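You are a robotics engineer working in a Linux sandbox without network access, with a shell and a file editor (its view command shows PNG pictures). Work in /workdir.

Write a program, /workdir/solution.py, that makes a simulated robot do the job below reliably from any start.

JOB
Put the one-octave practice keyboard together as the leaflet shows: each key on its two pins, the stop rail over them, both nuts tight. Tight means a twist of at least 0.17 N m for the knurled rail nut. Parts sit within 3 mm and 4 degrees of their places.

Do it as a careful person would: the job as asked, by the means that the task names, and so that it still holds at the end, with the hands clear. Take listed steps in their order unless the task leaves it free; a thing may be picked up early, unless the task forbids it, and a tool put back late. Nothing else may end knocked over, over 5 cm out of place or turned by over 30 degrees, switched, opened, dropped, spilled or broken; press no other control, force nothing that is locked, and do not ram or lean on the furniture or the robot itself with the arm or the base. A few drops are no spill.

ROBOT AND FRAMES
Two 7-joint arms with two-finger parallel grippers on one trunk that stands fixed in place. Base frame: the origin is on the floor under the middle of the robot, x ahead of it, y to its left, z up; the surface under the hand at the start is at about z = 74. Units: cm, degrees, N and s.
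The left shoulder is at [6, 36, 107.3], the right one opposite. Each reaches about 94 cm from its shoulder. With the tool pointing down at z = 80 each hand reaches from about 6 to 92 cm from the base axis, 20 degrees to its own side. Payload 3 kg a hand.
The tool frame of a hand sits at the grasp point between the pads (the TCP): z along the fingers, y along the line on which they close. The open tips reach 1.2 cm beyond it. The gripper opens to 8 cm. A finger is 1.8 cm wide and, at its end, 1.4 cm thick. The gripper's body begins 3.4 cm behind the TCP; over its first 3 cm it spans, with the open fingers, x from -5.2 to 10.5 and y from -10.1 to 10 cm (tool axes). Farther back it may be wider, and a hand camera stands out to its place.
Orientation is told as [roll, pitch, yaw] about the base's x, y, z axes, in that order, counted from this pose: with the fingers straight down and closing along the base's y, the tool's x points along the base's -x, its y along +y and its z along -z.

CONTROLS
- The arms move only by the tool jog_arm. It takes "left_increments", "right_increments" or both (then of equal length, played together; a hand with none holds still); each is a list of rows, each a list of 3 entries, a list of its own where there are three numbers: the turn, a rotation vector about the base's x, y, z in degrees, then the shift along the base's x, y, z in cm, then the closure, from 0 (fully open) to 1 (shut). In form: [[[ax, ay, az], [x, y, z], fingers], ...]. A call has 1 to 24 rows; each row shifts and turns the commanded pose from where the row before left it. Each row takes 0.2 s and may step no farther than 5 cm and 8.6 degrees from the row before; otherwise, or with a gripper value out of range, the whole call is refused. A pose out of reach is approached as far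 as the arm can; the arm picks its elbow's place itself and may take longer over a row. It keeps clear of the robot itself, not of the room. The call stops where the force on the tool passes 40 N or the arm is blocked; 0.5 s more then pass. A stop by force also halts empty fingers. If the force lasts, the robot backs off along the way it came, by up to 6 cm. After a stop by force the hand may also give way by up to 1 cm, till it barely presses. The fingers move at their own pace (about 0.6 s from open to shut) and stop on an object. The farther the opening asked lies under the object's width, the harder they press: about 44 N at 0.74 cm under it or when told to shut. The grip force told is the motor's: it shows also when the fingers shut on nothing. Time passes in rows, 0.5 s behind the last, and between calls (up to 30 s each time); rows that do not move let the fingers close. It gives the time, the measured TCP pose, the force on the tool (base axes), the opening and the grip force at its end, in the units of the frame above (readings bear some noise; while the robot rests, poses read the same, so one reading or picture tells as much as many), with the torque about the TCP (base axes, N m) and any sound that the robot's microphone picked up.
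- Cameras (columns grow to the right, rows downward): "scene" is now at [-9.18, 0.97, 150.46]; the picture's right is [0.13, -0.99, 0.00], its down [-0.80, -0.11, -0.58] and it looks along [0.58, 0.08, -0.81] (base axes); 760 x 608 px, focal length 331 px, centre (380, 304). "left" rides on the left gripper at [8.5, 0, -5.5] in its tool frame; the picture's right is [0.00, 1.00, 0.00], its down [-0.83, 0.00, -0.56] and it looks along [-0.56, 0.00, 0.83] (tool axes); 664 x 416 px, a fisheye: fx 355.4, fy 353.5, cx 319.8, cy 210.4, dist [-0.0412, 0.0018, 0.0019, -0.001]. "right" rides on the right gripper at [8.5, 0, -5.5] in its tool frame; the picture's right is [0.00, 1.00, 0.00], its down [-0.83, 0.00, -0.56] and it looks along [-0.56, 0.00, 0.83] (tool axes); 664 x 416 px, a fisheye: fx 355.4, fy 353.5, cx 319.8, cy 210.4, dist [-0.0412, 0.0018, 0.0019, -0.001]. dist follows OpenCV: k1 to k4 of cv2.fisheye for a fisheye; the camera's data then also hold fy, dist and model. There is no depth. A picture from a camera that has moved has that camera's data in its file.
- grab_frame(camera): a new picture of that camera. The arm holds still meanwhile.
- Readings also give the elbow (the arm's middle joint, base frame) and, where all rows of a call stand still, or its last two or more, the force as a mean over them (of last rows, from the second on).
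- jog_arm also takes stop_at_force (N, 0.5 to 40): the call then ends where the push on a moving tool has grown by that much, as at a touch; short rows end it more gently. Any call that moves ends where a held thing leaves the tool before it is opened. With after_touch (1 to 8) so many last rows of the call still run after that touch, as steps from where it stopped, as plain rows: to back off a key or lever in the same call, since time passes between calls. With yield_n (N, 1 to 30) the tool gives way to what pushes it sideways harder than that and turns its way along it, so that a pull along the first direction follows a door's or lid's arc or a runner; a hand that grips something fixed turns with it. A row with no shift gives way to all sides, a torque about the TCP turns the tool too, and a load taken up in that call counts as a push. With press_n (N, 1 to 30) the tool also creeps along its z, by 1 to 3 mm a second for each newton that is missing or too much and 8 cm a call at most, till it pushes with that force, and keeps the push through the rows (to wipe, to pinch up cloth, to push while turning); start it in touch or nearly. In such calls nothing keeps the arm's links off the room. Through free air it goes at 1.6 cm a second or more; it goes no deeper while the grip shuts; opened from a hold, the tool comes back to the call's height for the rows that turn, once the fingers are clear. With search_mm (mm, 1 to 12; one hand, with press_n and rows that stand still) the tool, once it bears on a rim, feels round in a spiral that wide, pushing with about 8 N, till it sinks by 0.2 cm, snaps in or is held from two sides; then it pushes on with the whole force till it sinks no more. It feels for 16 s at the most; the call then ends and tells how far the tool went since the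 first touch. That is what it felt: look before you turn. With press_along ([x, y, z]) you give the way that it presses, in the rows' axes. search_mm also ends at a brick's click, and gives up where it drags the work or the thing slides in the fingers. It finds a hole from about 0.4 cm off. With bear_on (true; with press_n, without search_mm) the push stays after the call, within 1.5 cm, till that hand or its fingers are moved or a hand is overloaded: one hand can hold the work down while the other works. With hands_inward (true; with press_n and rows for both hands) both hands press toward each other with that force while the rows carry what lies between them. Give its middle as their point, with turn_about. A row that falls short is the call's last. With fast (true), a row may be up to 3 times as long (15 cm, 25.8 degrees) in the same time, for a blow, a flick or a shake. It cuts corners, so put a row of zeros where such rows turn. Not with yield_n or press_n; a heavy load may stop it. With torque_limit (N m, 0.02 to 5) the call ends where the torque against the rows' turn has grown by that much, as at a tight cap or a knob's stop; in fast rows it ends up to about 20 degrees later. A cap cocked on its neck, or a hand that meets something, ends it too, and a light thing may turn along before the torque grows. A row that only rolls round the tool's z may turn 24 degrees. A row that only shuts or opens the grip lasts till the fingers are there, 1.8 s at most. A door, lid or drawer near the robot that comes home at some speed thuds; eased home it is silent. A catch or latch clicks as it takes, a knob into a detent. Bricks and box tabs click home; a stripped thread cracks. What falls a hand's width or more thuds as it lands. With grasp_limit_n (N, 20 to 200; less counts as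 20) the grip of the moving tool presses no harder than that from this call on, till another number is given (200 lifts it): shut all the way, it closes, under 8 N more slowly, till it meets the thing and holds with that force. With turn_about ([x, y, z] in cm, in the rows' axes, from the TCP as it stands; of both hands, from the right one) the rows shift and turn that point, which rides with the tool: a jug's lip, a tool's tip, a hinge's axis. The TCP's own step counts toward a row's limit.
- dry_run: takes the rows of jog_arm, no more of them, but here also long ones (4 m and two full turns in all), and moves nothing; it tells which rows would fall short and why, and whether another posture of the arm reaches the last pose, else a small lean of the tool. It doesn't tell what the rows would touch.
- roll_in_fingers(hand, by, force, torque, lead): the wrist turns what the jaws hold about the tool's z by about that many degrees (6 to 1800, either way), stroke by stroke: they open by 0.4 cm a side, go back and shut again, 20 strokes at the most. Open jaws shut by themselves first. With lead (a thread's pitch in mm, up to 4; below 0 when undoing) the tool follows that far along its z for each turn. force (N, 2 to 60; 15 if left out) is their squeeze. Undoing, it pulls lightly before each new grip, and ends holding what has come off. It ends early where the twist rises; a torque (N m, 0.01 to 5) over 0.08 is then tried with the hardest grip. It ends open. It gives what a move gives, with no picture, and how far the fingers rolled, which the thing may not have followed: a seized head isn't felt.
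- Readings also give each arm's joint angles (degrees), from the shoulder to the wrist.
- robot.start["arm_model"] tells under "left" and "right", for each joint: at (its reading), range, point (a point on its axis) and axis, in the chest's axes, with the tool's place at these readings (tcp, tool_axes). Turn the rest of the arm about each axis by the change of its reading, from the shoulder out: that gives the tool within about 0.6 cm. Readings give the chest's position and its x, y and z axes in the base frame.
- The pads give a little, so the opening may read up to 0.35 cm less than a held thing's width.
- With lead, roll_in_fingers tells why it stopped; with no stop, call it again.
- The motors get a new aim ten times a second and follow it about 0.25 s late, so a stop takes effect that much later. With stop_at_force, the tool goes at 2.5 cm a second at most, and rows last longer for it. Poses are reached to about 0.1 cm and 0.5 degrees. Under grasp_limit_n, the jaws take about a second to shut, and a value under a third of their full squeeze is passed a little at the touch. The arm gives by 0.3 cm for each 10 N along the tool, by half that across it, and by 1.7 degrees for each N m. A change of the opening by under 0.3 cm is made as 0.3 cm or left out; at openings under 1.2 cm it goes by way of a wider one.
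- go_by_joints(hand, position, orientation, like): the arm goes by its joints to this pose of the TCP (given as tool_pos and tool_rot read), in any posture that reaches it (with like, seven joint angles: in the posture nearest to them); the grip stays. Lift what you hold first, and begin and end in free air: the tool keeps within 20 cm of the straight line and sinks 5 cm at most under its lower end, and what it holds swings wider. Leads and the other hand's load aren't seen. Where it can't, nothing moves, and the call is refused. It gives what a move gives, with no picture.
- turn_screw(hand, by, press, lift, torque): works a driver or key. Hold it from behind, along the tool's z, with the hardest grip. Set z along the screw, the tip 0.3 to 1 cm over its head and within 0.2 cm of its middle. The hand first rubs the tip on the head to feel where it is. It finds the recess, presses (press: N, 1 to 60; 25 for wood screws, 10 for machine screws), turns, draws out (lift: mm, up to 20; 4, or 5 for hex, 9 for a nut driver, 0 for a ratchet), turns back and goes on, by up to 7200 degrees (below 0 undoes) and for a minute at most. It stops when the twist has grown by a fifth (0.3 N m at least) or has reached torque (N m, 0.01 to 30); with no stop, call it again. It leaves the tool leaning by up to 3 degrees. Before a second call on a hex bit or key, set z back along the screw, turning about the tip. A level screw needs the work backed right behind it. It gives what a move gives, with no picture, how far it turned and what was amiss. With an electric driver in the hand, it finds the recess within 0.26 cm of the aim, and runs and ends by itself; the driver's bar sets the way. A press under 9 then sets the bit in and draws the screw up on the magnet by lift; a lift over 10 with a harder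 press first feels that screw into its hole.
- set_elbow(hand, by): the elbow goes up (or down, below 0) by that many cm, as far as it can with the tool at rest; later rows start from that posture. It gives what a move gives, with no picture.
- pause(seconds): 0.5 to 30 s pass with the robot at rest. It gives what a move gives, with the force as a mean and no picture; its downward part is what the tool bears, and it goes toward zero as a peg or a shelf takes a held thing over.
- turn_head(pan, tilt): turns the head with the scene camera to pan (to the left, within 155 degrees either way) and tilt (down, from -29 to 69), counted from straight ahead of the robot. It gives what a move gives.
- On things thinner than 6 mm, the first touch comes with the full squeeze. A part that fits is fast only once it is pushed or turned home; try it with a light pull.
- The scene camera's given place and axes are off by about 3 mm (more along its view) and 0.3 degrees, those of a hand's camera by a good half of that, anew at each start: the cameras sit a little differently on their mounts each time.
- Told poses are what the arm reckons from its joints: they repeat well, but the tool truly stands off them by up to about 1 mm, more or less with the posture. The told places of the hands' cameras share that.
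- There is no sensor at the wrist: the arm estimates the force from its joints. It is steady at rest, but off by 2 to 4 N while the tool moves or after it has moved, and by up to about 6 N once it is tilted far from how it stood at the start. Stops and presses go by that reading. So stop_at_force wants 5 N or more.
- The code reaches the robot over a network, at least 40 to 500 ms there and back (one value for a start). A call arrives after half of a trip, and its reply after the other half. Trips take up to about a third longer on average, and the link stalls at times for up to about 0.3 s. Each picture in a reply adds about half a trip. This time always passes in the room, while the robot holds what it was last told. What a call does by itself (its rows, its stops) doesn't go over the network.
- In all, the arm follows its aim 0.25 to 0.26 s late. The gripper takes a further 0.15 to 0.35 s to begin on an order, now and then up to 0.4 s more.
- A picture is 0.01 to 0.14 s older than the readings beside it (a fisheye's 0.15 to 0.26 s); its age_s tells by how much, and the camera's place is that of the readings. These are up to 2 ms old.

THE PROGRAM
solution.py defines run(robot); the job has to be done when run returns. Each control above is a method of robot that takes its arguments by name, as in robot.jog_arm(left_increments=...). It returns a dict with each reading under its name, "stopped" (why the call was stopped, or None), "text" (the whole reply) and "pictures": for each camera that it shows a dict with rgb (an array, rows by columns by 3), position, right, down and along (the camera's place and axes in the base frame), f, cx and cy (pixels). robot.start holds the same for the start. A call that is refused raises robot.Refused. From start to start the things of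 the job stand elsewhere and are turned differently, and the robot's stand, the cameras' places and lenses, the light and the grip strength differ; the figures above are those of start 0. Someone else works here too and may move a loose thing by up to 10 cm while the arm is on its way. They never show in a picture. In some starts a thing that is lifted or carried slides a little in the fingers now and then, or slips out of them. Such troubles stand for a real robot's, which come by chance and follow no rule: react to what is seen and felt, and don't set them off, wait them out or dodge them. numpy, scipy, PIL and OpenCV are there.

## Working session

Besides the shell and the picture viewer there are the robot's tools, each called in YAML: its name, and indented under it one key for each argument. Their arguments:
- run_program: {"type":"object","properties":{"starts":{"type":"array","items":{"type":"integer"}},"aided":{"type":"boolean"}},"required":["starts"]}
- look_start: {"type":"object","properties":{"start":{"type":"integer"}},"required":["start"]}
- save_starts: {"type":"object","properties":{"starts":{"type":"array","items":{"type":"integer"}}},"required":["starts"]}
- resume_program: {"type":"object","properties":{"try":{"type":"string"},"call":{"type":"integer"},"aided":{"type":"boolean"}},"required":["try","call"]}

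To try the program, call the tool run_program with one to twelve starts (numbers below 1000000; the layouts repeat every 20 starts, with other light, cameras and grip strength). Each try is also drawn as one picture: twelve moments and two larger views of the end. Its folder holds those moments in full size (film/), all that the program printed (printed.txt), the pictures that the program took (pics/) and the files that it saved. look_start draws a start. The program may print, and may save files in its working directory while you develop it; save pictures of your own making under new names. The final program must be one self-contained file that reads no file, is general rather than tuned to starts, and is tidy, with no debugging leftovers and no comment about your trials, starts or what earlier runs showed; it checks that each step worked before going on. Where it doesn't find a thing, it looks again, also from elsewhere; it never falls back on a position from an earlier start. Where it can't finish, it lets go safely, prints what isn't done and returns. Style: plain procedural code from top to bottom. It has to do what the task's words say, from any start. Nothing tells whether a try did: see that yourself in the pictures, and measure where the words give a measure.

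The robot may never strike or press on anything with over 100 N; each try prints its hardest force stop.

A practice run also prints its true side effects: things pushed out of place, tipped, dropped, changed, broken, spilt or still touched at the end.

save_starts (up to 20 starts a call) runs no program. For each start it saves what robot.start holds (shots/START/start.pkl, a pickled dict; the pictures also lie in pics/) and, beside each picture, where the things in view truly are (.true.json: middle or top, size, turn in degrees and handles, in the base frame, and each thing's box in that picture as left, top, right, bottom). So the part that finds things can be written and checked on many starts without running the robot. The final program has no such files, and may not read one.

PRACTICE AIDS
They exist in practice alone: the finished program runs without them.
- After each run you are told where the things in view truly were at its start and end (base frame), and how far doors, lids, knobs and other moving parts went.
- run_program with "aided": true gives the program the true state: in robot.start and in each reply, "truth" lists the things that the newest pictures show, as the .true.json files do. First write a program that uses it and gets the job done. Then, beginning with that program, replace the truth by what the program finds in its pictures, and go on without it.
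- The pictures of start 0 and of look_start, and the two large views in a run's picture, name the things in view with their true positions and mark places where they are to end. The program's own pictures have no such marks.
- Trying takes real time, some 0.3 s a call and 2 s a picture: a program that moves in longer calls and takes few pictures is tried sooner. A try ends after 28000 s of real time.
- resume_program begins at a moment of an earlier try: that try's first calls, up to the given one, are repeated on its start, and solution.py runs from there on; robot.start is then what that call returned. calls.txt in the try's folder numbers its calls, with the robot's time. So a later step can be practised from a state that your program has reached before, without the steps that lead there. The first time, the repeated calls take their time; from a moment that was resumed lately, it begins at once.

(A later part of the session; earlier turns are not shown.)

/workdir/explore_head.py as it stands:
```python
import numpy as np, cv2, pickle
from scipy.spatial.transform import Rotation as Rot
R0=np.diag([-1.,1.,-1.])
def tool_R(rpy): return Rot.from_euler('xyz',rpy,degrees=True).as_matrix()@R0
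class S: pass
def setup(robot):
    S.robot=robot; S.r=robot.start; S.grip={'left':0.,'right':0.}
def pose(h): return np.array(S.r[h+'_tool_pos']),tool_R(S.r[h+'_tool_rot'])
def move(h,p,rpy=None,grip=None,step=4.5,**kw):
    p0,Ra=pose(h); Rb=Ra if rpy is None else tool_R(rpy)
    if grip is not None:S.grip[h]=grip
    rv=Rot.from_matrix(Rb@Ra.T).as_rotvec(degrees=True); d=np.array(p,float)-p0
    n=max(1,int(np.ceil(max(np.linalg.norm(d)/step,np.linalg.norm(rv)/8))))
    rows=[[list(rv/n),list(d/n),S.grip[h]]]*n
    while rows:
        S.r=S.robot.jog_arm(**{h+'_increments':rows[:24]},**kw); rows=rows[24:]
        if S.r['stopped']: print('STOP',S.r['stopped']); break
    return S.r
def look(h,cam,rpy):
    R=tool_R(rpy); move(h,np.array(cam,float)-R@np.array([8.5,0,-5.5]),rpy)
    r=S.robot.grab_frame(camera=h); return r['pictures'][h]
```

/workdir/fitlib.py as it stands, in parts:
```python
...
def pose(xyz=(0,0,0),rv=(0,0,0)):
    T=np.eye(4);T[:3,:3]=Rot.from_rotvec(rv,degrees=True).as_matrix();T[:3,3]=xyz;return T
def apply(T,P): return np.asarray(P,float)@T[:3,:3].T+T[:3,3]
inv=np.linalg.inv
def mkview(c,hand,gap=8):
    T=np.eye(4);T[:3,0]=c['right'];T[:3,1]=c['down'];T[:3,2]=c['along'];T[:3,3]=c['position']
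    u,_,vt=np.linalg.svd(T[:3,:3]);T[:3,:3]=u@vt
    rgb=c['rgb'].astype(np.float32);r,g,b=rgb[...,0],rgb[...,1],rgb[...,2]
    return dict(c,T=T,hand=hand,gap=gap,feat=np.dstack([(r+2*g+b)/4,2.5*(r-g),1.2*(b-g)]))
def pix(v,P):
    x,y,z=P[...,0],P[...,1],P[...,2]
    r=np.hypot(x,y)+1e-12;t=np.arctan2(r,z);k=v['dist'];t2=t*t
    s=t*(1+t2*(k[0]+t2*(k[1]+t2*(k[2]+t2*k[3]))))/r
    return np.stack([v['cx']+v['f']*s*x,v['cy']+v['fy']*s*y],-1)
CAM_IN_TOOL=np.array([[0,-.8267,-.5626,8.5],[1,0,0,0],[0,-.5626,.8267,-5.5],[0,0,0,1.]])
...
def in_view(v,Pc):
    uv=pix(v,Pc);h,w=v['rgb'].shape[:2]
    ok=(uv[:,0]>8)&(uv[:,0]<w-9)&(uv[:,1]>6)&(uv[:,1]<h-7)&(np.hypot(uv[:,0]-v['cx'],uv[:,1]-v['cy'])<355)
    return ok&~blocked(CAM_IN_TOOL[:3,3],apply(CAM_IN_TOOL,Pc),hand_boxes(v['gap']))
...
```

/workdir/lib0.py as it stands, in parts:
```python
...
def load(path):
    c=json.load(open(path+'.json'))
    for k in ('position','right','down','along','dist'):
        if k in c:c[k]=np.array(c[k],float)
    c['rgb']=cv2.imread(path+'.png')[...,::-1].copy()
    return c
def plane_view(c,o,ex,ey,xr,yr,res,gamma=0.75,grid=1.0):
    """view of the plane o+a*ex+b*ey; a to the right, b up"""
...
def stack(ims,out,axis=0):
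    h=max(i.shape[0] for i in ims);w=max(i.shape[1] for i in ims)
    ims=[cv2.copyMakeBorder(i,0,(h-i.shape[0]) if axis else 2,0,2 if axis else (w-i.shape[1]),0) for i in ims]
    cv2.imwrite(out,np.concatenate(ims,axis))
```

View /workdir/tmp/a.png

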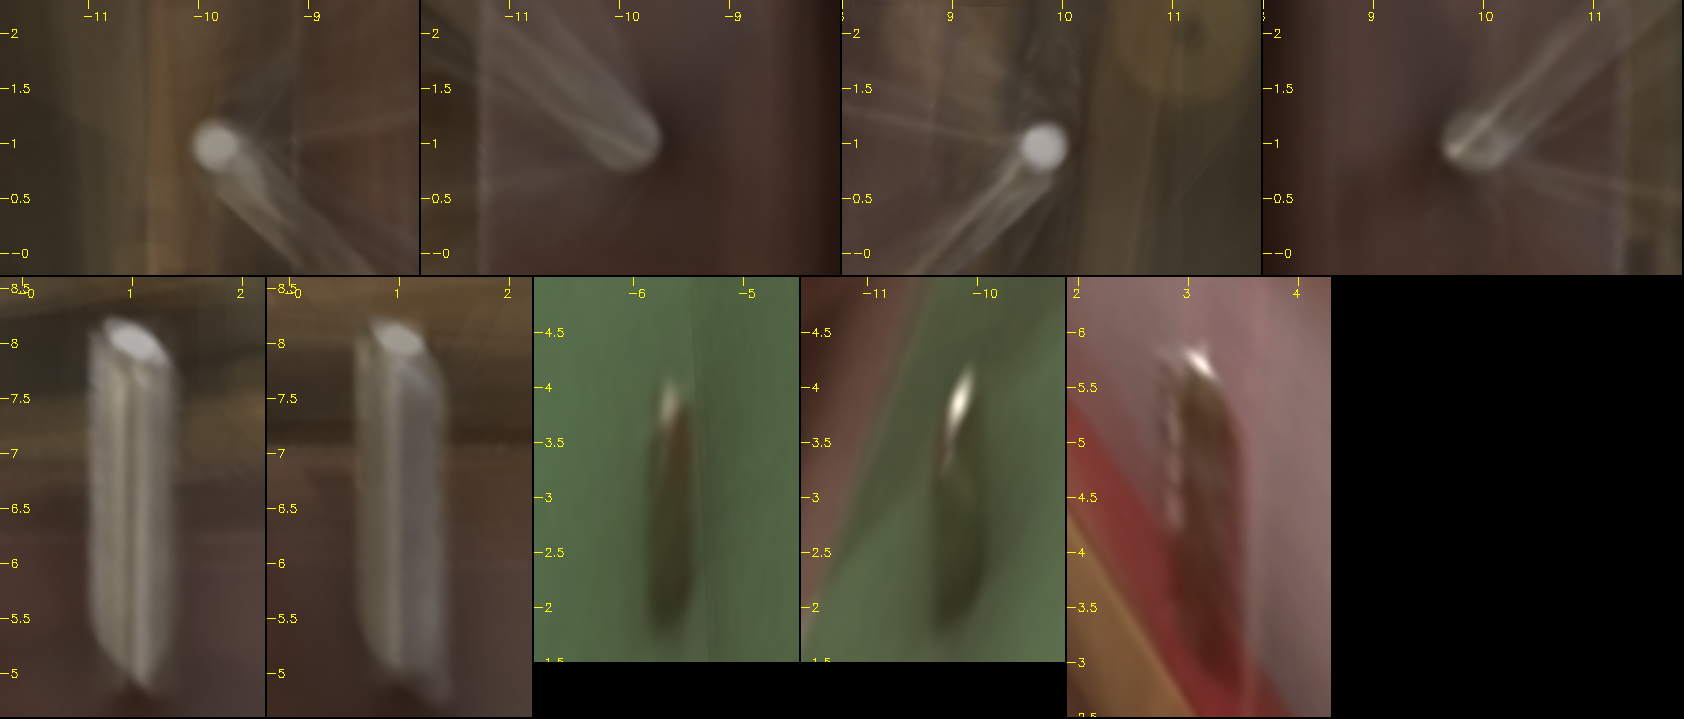

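```bash
cd /workdir; cat > t1.py <<'EOF'
from fitlib import *
from lib0 import *
def corr(c,m):
    v=mkview(c,'x');T=v['T']@pose(m[:3],m[3:]);c=dict(c);c['position']=T[:3,3];c['right'],c['down'],c['along']=T[:3,:3].T;return c,v['T']@inv(CAM_IN_TOOL)
ML=[-0.172,-0.064,-0.086,-0.201,-0.009,0.115];MR=[0.077,0.041,-0.323,-0.174,0.185,0.203]
p='runs/003_start0/pics/'
c,Tt=corr(load(p+'014_left'),ML)
a=plane_view(c,apply(Tt,[0.95,0,0]),Tt[:3,1],-Tt[:3,2],(-4,4),(-1.6,3.6),90,.6)
c,Tt=corr(load(p+'009_left'),ML)
b=plane_view(c,apply(Tt,[0.95,0,0]),Tt[:3,1],-Tt[:3,2],(-5,5),(-1.6,3.6),90,.6)
stack([a,b],'tmp/r1.png',1)
# black key side, nut side
c,_=corr(load(p+'046_right'),MR)
d=plane_view(c,[47.02,11.98-.6,100.08],[1,0,0],[0,0,1],(-10,14),(-2.5,7),68,.7)
c,_=corr(load(p+'088_right'),MR)
e=plane_view(c,[54.5,-26.6,74],[0,1,0],[0,0,1],(-2,2),(-1.5,3),100,.6)
c,_=corr(load(p+'085_right'),MR)
f=plane_view(c,[54.5,-26.6,75.5],[0,1,0],[1,0,0],(-2,2),(-2,2),100,.6)
g=cv2.imread('runs/002_start0/pics/010_right.png')[::-1,::-1][170:320,230:420];g=cv2.resize(g,None,fx=3,fy=3,interpolation=cv2.INTER_CUBIC);g=np.clip(g*1.6,0,255).astype(np.uint8)
h=cv2.imread('runs/002_start0/pics/020_right.png')[::-1,::-1][160:310,240:430];h=cv2.resize(h,None,fx=3,fy=3,interpolation=cv2.INTER_CUBIC);h=np.clip(h*2.2,0,255).astype(np.uint8)
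stack([e,f,g,h],'tmp/r2.png',1)
stack([cv2.imread('tmp/r1.png'),d,cv2.imread('tmp/r2.png')],'tmp/a.png')
EOF
python3 t1.py
```

```text
(no output)
```

View /workdir/tmp/a.png

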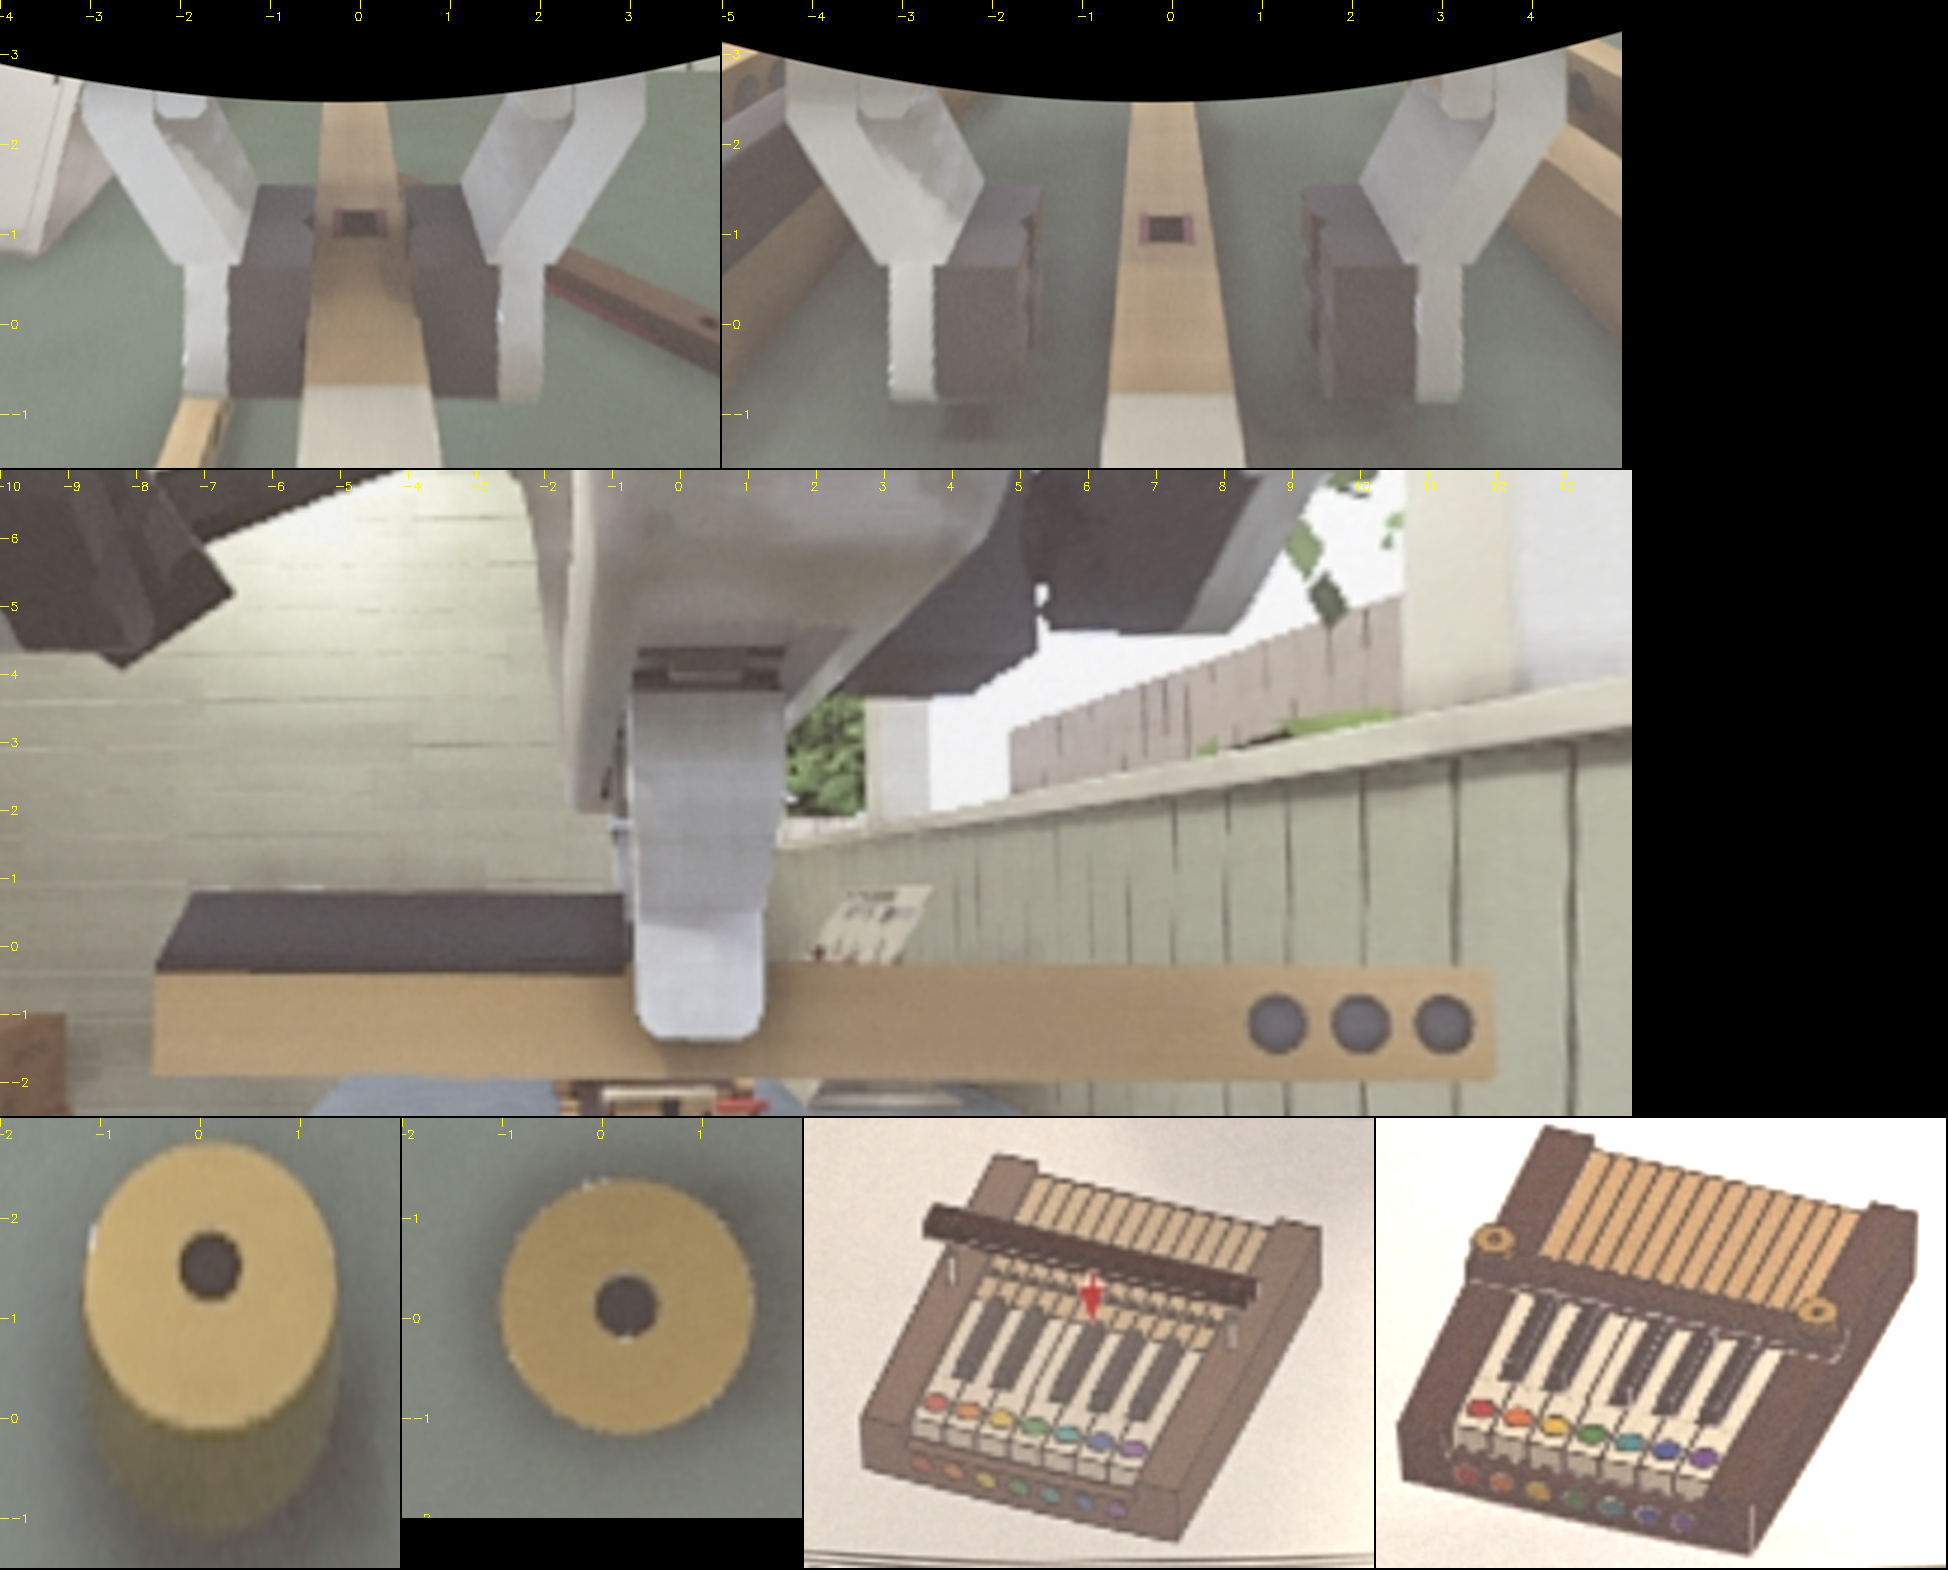

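```bash
cd /workdir; cat > truthlib.py <<'EOF'
from fitlib import *
from lib0 import load,project
DOTS=['red','orange','yellow','green','teal','blue','purple'];NAMES='CDEFGAB';SLOT=dict(zip(NAMES,(0,2,4,5,7,9,11)))
def head_off(n): return (NAMES.index(n)-3)*1.37*12/7-(SLOT[n]-5.5)*1.37
def conv(t):
    n=t['name'];c=t['centre'];T=pose([c[0],c[1],74],[0,0,t['yaw']])
    if 'white' in n:
        k=NAMES[DOTS.index(n.split('-')[0])];o=head_off(k);mid=(min(o-1.1,-.61)+max(o+1.1,.61))/2
        return k,T@pose([-mid,2.8,1.8])
    if 'black' in n: return '#',T@pose([0,.2,1.7])
    if 'stop' in n: return 'rail',T@pose([0,.05,1.4],[0,0,-90])
    if 'nut' in n: return 'nut',T@pose([0,0,1.5])
    return 'frame',T
def truth(s):
    seen={}
    for c in ['scene','left','right']:
        for t in json.load(open(f'shots/{s}/pics/000_{c}.true.json'))['things']: seen[(t['name'],tuple(t['centre']))]=t
    return [conv(t) for t in seen.values()]
EOF
cat > t2.py <<'EOF'
from truthlib import *
np.set_printoptions(precision=2,suppress=True,linewidth=170)
S={}
for s in range(20):
    tr=truth(s);F=[T for n,T in tr if n=='frame'][0]
    out=[]
    for n,T in tr:
        if n in NAMES+'#':
            P=apply(inv(F)@T,[[0,y,0] for y in (-8,-4,2,5,8)])
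            g=np.hypot(np.maximum(abs(P[:,0])-11.4,0),np.maximum(abs(P[:,1])-14.1,0))-.6
            if g.min()<3.3: out.append('%s %s y%.0f'%(n,np.round(g,1),P[2,1]))
    print(s,out)
    for h in ('left','right'):
        c=load(f'shots/{s}/pics/000_{h}');v=mkview(c,h);rgb=cv2.blur(c['rgb'].astype(np.float32),(3,3))+1
        lg=np.log(rgb);m=(lg[...,1]-lg[...,0]>.07)&(lg[...,1]-lg[...,2]>.03);tab=np.median(rgb[m],0);S.setdefault('table_abs',[]).append(tab)
        def add(k,T,p):
            Pc=apply(inv(v['T'])@T,[p])
            if in_view(v,Pc)[0] and Pc[0,2]/np.linalg.norm(Pc)>.75:
                u=pix(v,Pc)[0].round().astype(int);q=np.log(rgb[u[1],u[0]]/tab);S.setdefault(k,[]).append([q[1],q[0]-q[1],q[2]-q[1]])
        for n,T in tr:
            if n in NAMES: add('ivory',T,[0,-6,0]);add('wood',T,[0,5,0]);add('dot'+n,T,[head_off(n)+.62,-13.8,0])
            if n=='#': add('sharp',T,[0,-6,1.2]);add('wood',T,[0,5,0])
            if n=='rail': [add('rail',T,[0,y,0]) for y in (-7,-3,3,7)];[add('table',T,[x,0,-1.4]) for x in (-3,3)]
            if n=='nut': add('nut',T,[.75,0,0]);add('nut',T,[-.75,0,0])
            if n=='frame': [add('cheek',T,[x,y,5.2]) for x in (-9.9,9.9) for y in (-9,6,12)];add('felt',T,[0,-8,2.1]);add('bed',T,[0,6,1.2])
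for k,a in S.items(): a=np.array(a);print(k,len(a),*[np.percentile(a[:,i],[3,20,50,80,97]) for i in range(3)])
EOF
python3 t2.py
```

```text
0 ['# [1.8 1.9 2.  2.  2.1] y4']
1 ['E [3.2 3.7 4.4 4.8 5.2] y1']
2 []
3 []
4 ['# [3.1 3.8 4.9 5.4 5.9] y3']
5 ['# [3.8 3.5 2.9 2.7 2.7] y10']
6 ['# [3.1 3.3 3.6 3.7 3.9] y-1']
7 ['E [1.9 2.  2.1 2.2 2.2] y5']
8 []
9 ['# [2.7 3.  3.4 3.6 3.9] y0']
10 ['E [2.9 3.1 3.5 3.6 3.8] y5', '# [2.1 2.2 2.4 2.5 2.7] y4']
11 ['B [4.7 4.3 3.6 3.3 3. ] y7']
12 []
13 []
14 ['E [2.9 2.7 2.5 2.4 2.3] y6']
15 []
16 ['E [4.4 3.9 3.  2.6 2.2] y5']
17 []
18 ['# [4.3 4.  3.6 3.4 3.2] y-1']
19 ['# [2.7 2.7 3.2 3.4 3.6] y5']
table_abs 40 [ 62.94  82.13  94.44 100.13 112.06] [ 70.11  91.36 102.06 111.44 123.86] [ 54.42  69.87  84.28  93.51 105.71]
cheek 106 [-0.59 -0.44 -0.27  0.02  0.29] [0.19 0.25 0.34 0.38 0.44] [-0.05 -0.01  0.04  0.16  0.21]
wood 213 [0.15 0.32 0.42 0.51 0.75] [0.25 0.27 0.3  0.34 0.38] [-0.25 -0.22 -0.2  -0.17 -0.11]
sharp 65 [-0.75 -0.61 -0.47 -0.28 -0.02] [0.1  0.15 0.19 0.22 0.28] [0.05 0.09 0.13 0.17 0.2 ]
rail 78 [-0.56 -0.4  -0.21  0.09  0.38] [0.19 0.23 0.33 0.38 0.43] [-0.07 -0.03  0.06  0.16  0.19]
table 40 [-0.3  -0.17 -0.06  0.05  0.15] [-0.    0.02  0.05  0.08  0.11] [-0.02 -0.01  0.01  0.03  0.07]
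bed 26 [-0.6  -0.54 -0.4  -0.21 -0.03] [0.17 0.3  0.34 0.38 0.42] [-0.02  0.    0.05  0.11  0.17]
ivory 81 [0.48 0.67 0.77 0.95 1.05] [0.09 0.1  0.11 0.13 0.18] [0.03 0.05 0.08 0.12 0.16]
dotB 11 [-0.32 -0.22  0.16  0.46  0.56] [0.17 0.19 0.27 0.4  0.5 ] [0.27 0.28 0.46 0.7  0.85]
dotD 11 [0.17 0.23 0.36 0.52 0.79] [0.27 0.34 0.43 0.59 0.63] [-0.32 -0.22 -0.07 -0.02  0.07]
nut 102 [-0.14  0.11  0.23  0.48  0.82] [0.16 0.27 0.31 0.33 0.36] [-0.49 -0.44 -0.38 -0.31 -0.14]
felt 10 [-0.42 -0.32 -0.2  -0.09  0.05] [-0.09 -0.07 -0.05 -0.02 -0.02] [-0.09 -0.06 -0.04 -0.01 -0.01]
dotG 8 [0.29 0.36 0.42 0.6  0.66] [-0.49 -0.37 -0.17 -0.08  0.11] [0.05 0.11 0.13 0.16 0.18]
dotE 8 [0.09 0.36 0.43 0.61 0.83] [0.11 0.21 0.27 0.31 0.33] [-0.81 -0.77 -0.6  -0.14 -0.06]
dotF 7 [-0.02  0.27  0.36  0.52  0.64] [-0.16 -0.1  -0.07  0.04  0.06] [-0.15 -0.14 -0.13 -0.03  0.01]
dotA 3 [-0.26 -0.18 -0.04  0.1   0.18] [-0.08 -0.05  0.    0.05  0.08] [0.55 0.57 0.6  0.73 0.81]
dotC 7 [-0.17 -0.09 -0.04  0.19  0.21] [0.39 0.56 0.68 0.86 0.98] [0.02 0.04 0.11 0.12 0.15]
```

```bash
cd /workdir; cat explore_head.py > solution.py; cat >> solution.py <<'EOF'
def run(robot):
    setup(robot)
    move('left',[35,58,108],[0,0,0])
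    h='right'
    def err(p,rpy,t=''):
        p0,R=pose(h);e=Rot.from_matrix(tool_R(rpy)@R.T).as_rotvec(degrees=True)
        print(t,np.round(np.array(p)-p0,2),np.round(e,2),S.r[h+'_wrist_force'],S.r['time']);return np.array(p)-p0,e
    def row(d,e,n=1,**kw): S.r=robot.jog_arm(right_increments=[[list(np.array(e)/n),list(np.array(d)/n),0]]*n,**kw)
    for p,rpy in (([50,3,88],[0,4,1]),([52,-6,88],[0,4,178])):
        p=np.array(p,float)
        if rpy[2]>90: move(h,[50,-20,95],[0,0,90])
        move(h,p,rpy);err(p,rpy,'moved')
        row([0,0,0],[0,0,0]);err(p,rpy,'zero')
        row([0,0,0],[0,0,0]);d,e=err(p,rpy,'zero')
        for i in range(3): row(d,e);d,e=err(p,rpy,'fix')
        for dy in (.03,.03,.05,-.05,-.05,.1):
            row([0,dy,0],[0,0,0]);p[1]+=dy;err(p,rpy,'dy%g'%dy)
        for dz in (.1,.1,.2,-.2,-.2):
            row([0,0,0],[0,0,dz]);rpy[2]+=dz;err(p,rpy,'dyaw%g'%dz)
        for i in range(3):
            row([0,0,-1],[0,0,0],3,stop_at_force=8);p[2]-=1;err(p,rpy,'down')
        print(S.r['text'][:1500] if rpy[2]>90 else '')
EOF
```

```text
(no output)
```

run_program:
  starts: [0]

```text
start 0: the program ran to its end; ended at 44 s after 42 calls; force stops 0; side effects: none; picture: runs/005_start0/film.png
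truly, at the start (base frame, cm): keyboard frame middle [45.4, 0.9, 78.0], turned -89.0 degrees; yellow-dotted white key middle [44.4, 17.6, 74.9], turned -85.0 degrees; black key middle [55.1, 23.3, 75.4], turned -84.0 degrees; blue-dotted white key middle [45.2, 28.9, 74.9], turned -89.0 degrees; red-dotted white key middle [43.1, 35.7, 74.9], turned -91.0 degrees; black key middle [48.2, 39.9, 75.4], turned -90.0 degrees; green-dotted white key middle [45.2, 54.3, 74.9], turned -152.0 degrees; black key middle [47.1, -13.0, 75.4], turned -90.0 degrees; purple-dotted white key middle [53.8, -47.4, 74.9], turned 93.0 degrees; black key middle [45.9, -22.1, 75.4], turned -86.0 degrees; orange-dotted white key middle [63.3, -30.5, 74.9], turned -171.0 degrees; black key middle [40.4, -31.1, 75.4], turned -83.0 degrees; teal-dotted white key middle [44.9, -37.7, 74.9], turned -83.0 degrees; key stop rail middle [73.1, 36.8, 74.7], turned -45.0 degrees; knurled rail nut middle [54.5, -26.6, 74.7], turned 169.0 degrees; knurled rail nut middle [54.9, -17.3, 74.7], turned 33.0 degrees
truly, at the end (base frame, cm): keyboard frame middle [45.4, 0.9, 78.0], turned -89.0 degrees; yellow-dotted white key middle [44.4, 17.6, 74.9], turned -85.0 degrees; black key middle [55.1, 23.3, 75.4], turned -84.0 degrees; blue-dotted white key middle [45.2, 28.9, 74.9], turned -89.0 degrees; red-dotted white key middle [43.1, 35.7, 74.9], turned -91.0 degrees; black key middle [48.2, 39.9, 75.4], turned -90.0 degrees; green-dotted white key middle [45.2, 54.3, 74.9], turned -152.0 degrees; black key middle [47.1, -13.0, 75.4], turned -90.0 degrees; purple-dotted white key middle [53.8, -47.4, 74.9], turned 93.0 degrees; black key middle [45.9, -22.1, 75.4], turned -86.0 degrees; orange-dotted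 white key middle [63.3, -30.5, 74.9], turned -171.0 degrees; black key middle [40.4, -31.1, 75.4], turned -83.0 degrees; teal-dotted white key middle [44.9, -37.7, 74.9], turned -83.0 degrees; key stop rail middle [73.1, 36.8, 74.7], turned -45.0 degrees; knurled rail nut middle [54.5, -26.6, 74.7], turned 169.0 degrees; knurled rail nut middle [54.9, -17.3, 74.7], turned 33.0 degrees
0.3, -1.1, 2.2] 15.9
dyaw-0.2 [-0.04  0.02 -0.01] [ 0.  -0.2 -0.1] [-0.3, -1.3, 2.0] 16.7
dyaw-0.2 [-0.04  0.02 -0.01] [ 0.  -0.2 -0.3] [-0.4, -1.2, 2.0] 17.6
down [-0.03  0.03  0.01] [ 0.  -0.2 -0.3] [-0.1, -1.6, 2.3] 18.8
down [-0.04  0.02 -0.02] [ 0.  -0.2 -0.3] [0.4, -1.0, 2.7] 20.0
down [-0.06 -0.06 -0.03] [ 0.  -0.2 -0.3] [-0.2, -1.2, 1.7] 21.2

moved [-0.05  0.    0.03] [ 0.   0.1 -0.1] [0.3, -0.9, 2.0] 27.4
zero [-0.04 -0.01  0.02] [-0.1   0.    0.09] [0.7, -1.5, 1.1] 28.2
zero [-0.04 -0.01  0.02] [-0.1   0.1   0.09] [0.6, -1.5, 1.4] 29.1
fix [-0.04 -0.01  0.02] [-0.1   0.    0.09] [0.6, -1.4, 1.2] 29.9
fix [-0.04 -0.01  0.02] [-0.1   0.    0.09] [0.6, -1.5, 1.1] 30.7
fix [ 0.04  0.02 -0.07] [ 0.4   0.09 -0.37] [0.5, -0.1, 0.3] 31.6
dy0.03 [ 0.03  0.05 -0.07] [ 0.4   0.09 -0.37] [0.6, 0.0, 0.3] 32.4
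dy0.03 [ 0.03  0.08 -0.07] [ 0.4   0.09 -0.37] [0.6, 0.0, 0.3] 33.2
dy0.05 [ 0.06  0.04 -0.05] [ 0.4   0.09 -0.37] [0.4, 0.0, 0.8] 34.1
dy-0.05 [ 0.06 -0.01 -0.05] [ 0.4   0.09 -0.37] [0.4, -0.1, 0.6] 34.9
dy-0.05 [ 0.06  0.03 -0.09] [ 0.4   0.09 -0.37] [-0.5, 0.0, 1.0] 35.7
dy0.1 [ 0.04  0.   -0.1 ] [ 0.4   0.09 -0.37] [0.5, -0.1, 0.4] 36.5
dyaw0.1 [ 0.04  0.   -0.09] [ 0.4   0.09 -0.27] [0.5, -0.1, 0.7] 37.4
dyaw0.1 [ 0.04  0.   -0.1 ] [ 0.4   0.09 -0.17] [0.4, -0.3, 0.6] 38.2
dyaw0.2 [ 0.04  0.   -0.1 ] [0.4  0.09 0.03] [0.3, 0.0, 0.7] 39.0
dyaw-0.2 [ 0.04  0.   -0.1 ] [ 0.4   0.09 -0.17] [0.5, -0.1, 0.6] 39.9
dyaw-0.2 [ 0.04  0.   -0.1 ] [ 0.4   0.09 -0.37] [0.5, -0.2, 0.6] 40.7
down [ 0.02  0.04 -0.09] [ 0.4   0.09 -0.37] [0.0, 0.2, 1.7] 41.9
down [ 0.04  0.02 -0.09] [ 0.4   0.09 -0.37] [0.2, -0.3, 2.7] 43.2
down [ 0.06  0.04 -0.03] [ 0.4   0.09 -0.37] [0.9, 0.0, 2.5] 44.4
time: 44.4
left_tool_pos: [34.95, 58.03, 108.01]
left_tool_rot: [0.0, 0.0, 0.0]
left_wrist_force: [-1.6, 0.0, -0.6]
left_torque: [-0.07, -0.21, -0.09]
left_finger_gap: 8.0
left_gripper_force: 0.1
left_joint angles: [-15.6, -35.5, -19.7, 149.3, -12.4, 65.2, -26.6]
left_elbow: [-6.29, 35.41, 137.49]
right_tool_pos: [51.94, -5.93, 85.03]
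right_tool_rot: [0.4, 4.1, 178.4]
right_wrist_force: [0.9, 0.0, 2.5]
right_torque: [-0.09, 0.26, 0.29]
right_finger_gap: 8.0
right_gripper_force: 0.0
right_joint angles: [7.9, 22.1, 24.4, 128.9, -23.7, 29.6, -127.4]
right_elbow: [24.2, -30.01, 133.8]
right joints allow a turn about the tool's z of: [300.0, -100.0]
chest position: [-0.02, -0.0, 107.32]
chest axes: [[1.0, 0.0, 0.0001], [0.0, 1.0, 0.0], [-0.0001, 0.0, 1.0]]
head pan, tilt: [7.7, 54.2]
```

```bash
cd /workdir; head -42 runs/005_start0/printed.txt
```

```text
moved [ 0.04 -0.03 -0.05] [ 0.2  -0.3   0.19] [-0.1, -1.8, 1.6] 4.3
zero [ 0.04 -0.03 -0.01] [ 0.  -0.2  0.2] [0.0, -1.2, 1.4] 5.1
zero [ 0.03 -0.03 -0.02] [ 0.  -0.2  0.2] [-0.1, -1.1, 1.5] 5.9
fix [-0.07  0.01 -0.01] [-0.11  0.3  -0.29] [-0.9, -0.9, 0.8] 6.8
fix [0.06 0.03 0.  ] [ 0.  -0.2  0.2] [0.6, -1.1, 1.0] 7.6
fix [-0.06  0.03  0.03] [ 0.  -0.2  0.2] [0.6, -0.7, 2.5] 8.4
dy0.03 [-0.06  0.05  0.03] [ 0.  -0.2  0.2] [0.7, -0.4, 2.4] 9.2
dy0.03 [-0.05 -0.03  0.01] [ 0.  -0.2  0.2] [0.4, -1.0, 1.8] 10.1
dy0.05 [-0.05  0.02  0.02] [ 0.  -0.2  0.2] [0.6, -0.8, 2.0] 10.9
dy-0.05 [-0.05 -0.03  0.02] [ 0.  -0.2  0.2] [0.6, -0.8, 2.0] 11.7
dy-0.05 [-0.04  0.03  0.02] [ 0.  -0.2  0.2] [0.1, -1.3, 1.9] 12.6
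dy0.1 [-0.04  0.01 -0.02] [ 0.  -0.2  0.2] [0.5, -1.0, 2.3] 13.4
dyaw0.1 [-0.04  0.02 -0.01] [ 0.  -0.2 -0.2] [-0.4, -1.0, 2.0] 14.2
dyaw0.1 [-0.04  0.02 -0.01] [ 0.  -0.2 -0.1] [-0.4, -1.2, 2.0] 15.1
dyaw0.2 [-0.04  0.02 -0.01] [ 0.  -0.2  0.1] [-0.3, -1.1, 2.2] 15.9
dyaw-0.2 [-0.04  0.02 -0.01] [ 0.  -0.2 -0.1] [-0.3, -1.3, 2.0] 16.7
dyaw-0.2 [-0.04  0.02 -0.01] [ 0.  -0.2 -0.3] [-0.4, -1.2, 2.0] 17.6
down [-0.03  0.03  0.01] [ 0.  -0.2 -0.3] [-0.1, -1.6, 2.3] 18.8
down [-0.04  0.02 -0.02] [ 0.  -0.2 -0.3] [0.4, -1.0, 2.7] 20.0
down [-0.06 -0.06 -0.03] [ 0.  -0.2 -0.3] [-0.2, -1.2, 1.7] 21.2

moved [-0.05  0.    0.03] [ 0.   0.1 -0.1] [0.3, -0.9, 2.0] 27.4
zero [-0.04 -0.01  0.02] [-0.1   0.    0.09] [0.7, -1.5, 1.1] 28.2
zero [-0.04 -0.01  0.02] [-0.1   0.1   0.09] [0.6, -1.5, 1.4] 29.1
fix [-0.04 -0.01  0.02] [-0.1   0.    0.09] [0.6, -1.4, 1.2] 29.9
fix [-0.04 -0.01  0.02] [-0.1   0.    0.09] [0.6, -1.5, 1.1] 30.7
fix [ 0.04  0.02 -0.07] [ 0.4   0.09 -0.37] [0.5, -0.1, 0.3] 31.6
dy0.03 [ 0.03  0.05 -0.07] [ 0.4   0.09 -0.37] [0.6, 0.0, 0.3] 32.4
dy0.03 [ 0.03  0.08 -0.07] [ 0.4   0.09 -0.37] [0.6, 0.0, 0.3] 33.2
dy0.05 [ 0.06  0.04 -0.05] [ 0.4   0.09 -0.37] [0.4, 0.0, 0.8] 34.1
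dy-0.05 [ 0.06 -0.01 -0.05] [ 0.4   0.09 -0.37] [0.4, -0.1, 0.6] 34.9
dy-0.05 [ 0.06  0.03 -0.09] [ 0.4   0.09 -0.37] [-0.5, 0.0, 1.0] 35.7
dy0.1 [ 0.04  0.   -0.1 ] [ 0.4   0.09 -0.37] [0.5, -0.1, 0.4] 36.5
dyaw0.1 [ 0.04  0.   -0.09] [ 0.4   0.09 -0.27] [0.5, -0.1, 0.7] 37.4
dyaw0.1 [ 0.04  0.   -0.1 ] [ 0.4   0.09 -0.17] [0.4, -0.3, 0.6] 38.2
dyaw0.2 [ 0.04  0.   -0.1 ] [0.4  0.09 0.03] [0.3, 0.0, 0.7] 39.0
dyaw-0.2 [ 0.04  0.   -0.1 ] [ 0.4   0.09 -0.17] [0.5, -0.1, 0.6] 39.9
dyaw-0.2 [ 0.04  0.   -0.1 ] [ 0.4   0.09 -0.37] [0.5, -0.2, 0.6] 40.7
down [ 0.02  0.04 -0.09] [ 0.4   0.09 -0.37] [0.0, 0.2, 1.7] 41.9
down [ 0.04  0.02 -0.09] [ 0.4   0.09 -0.37] [0.2, -0.3, 2.7] 43.2
down [ 0.06  0.04 -0.03] [ 0.4   0.09 -0.37] [0.9, 0.0, 2.5] 44.4
time: 44.4
```

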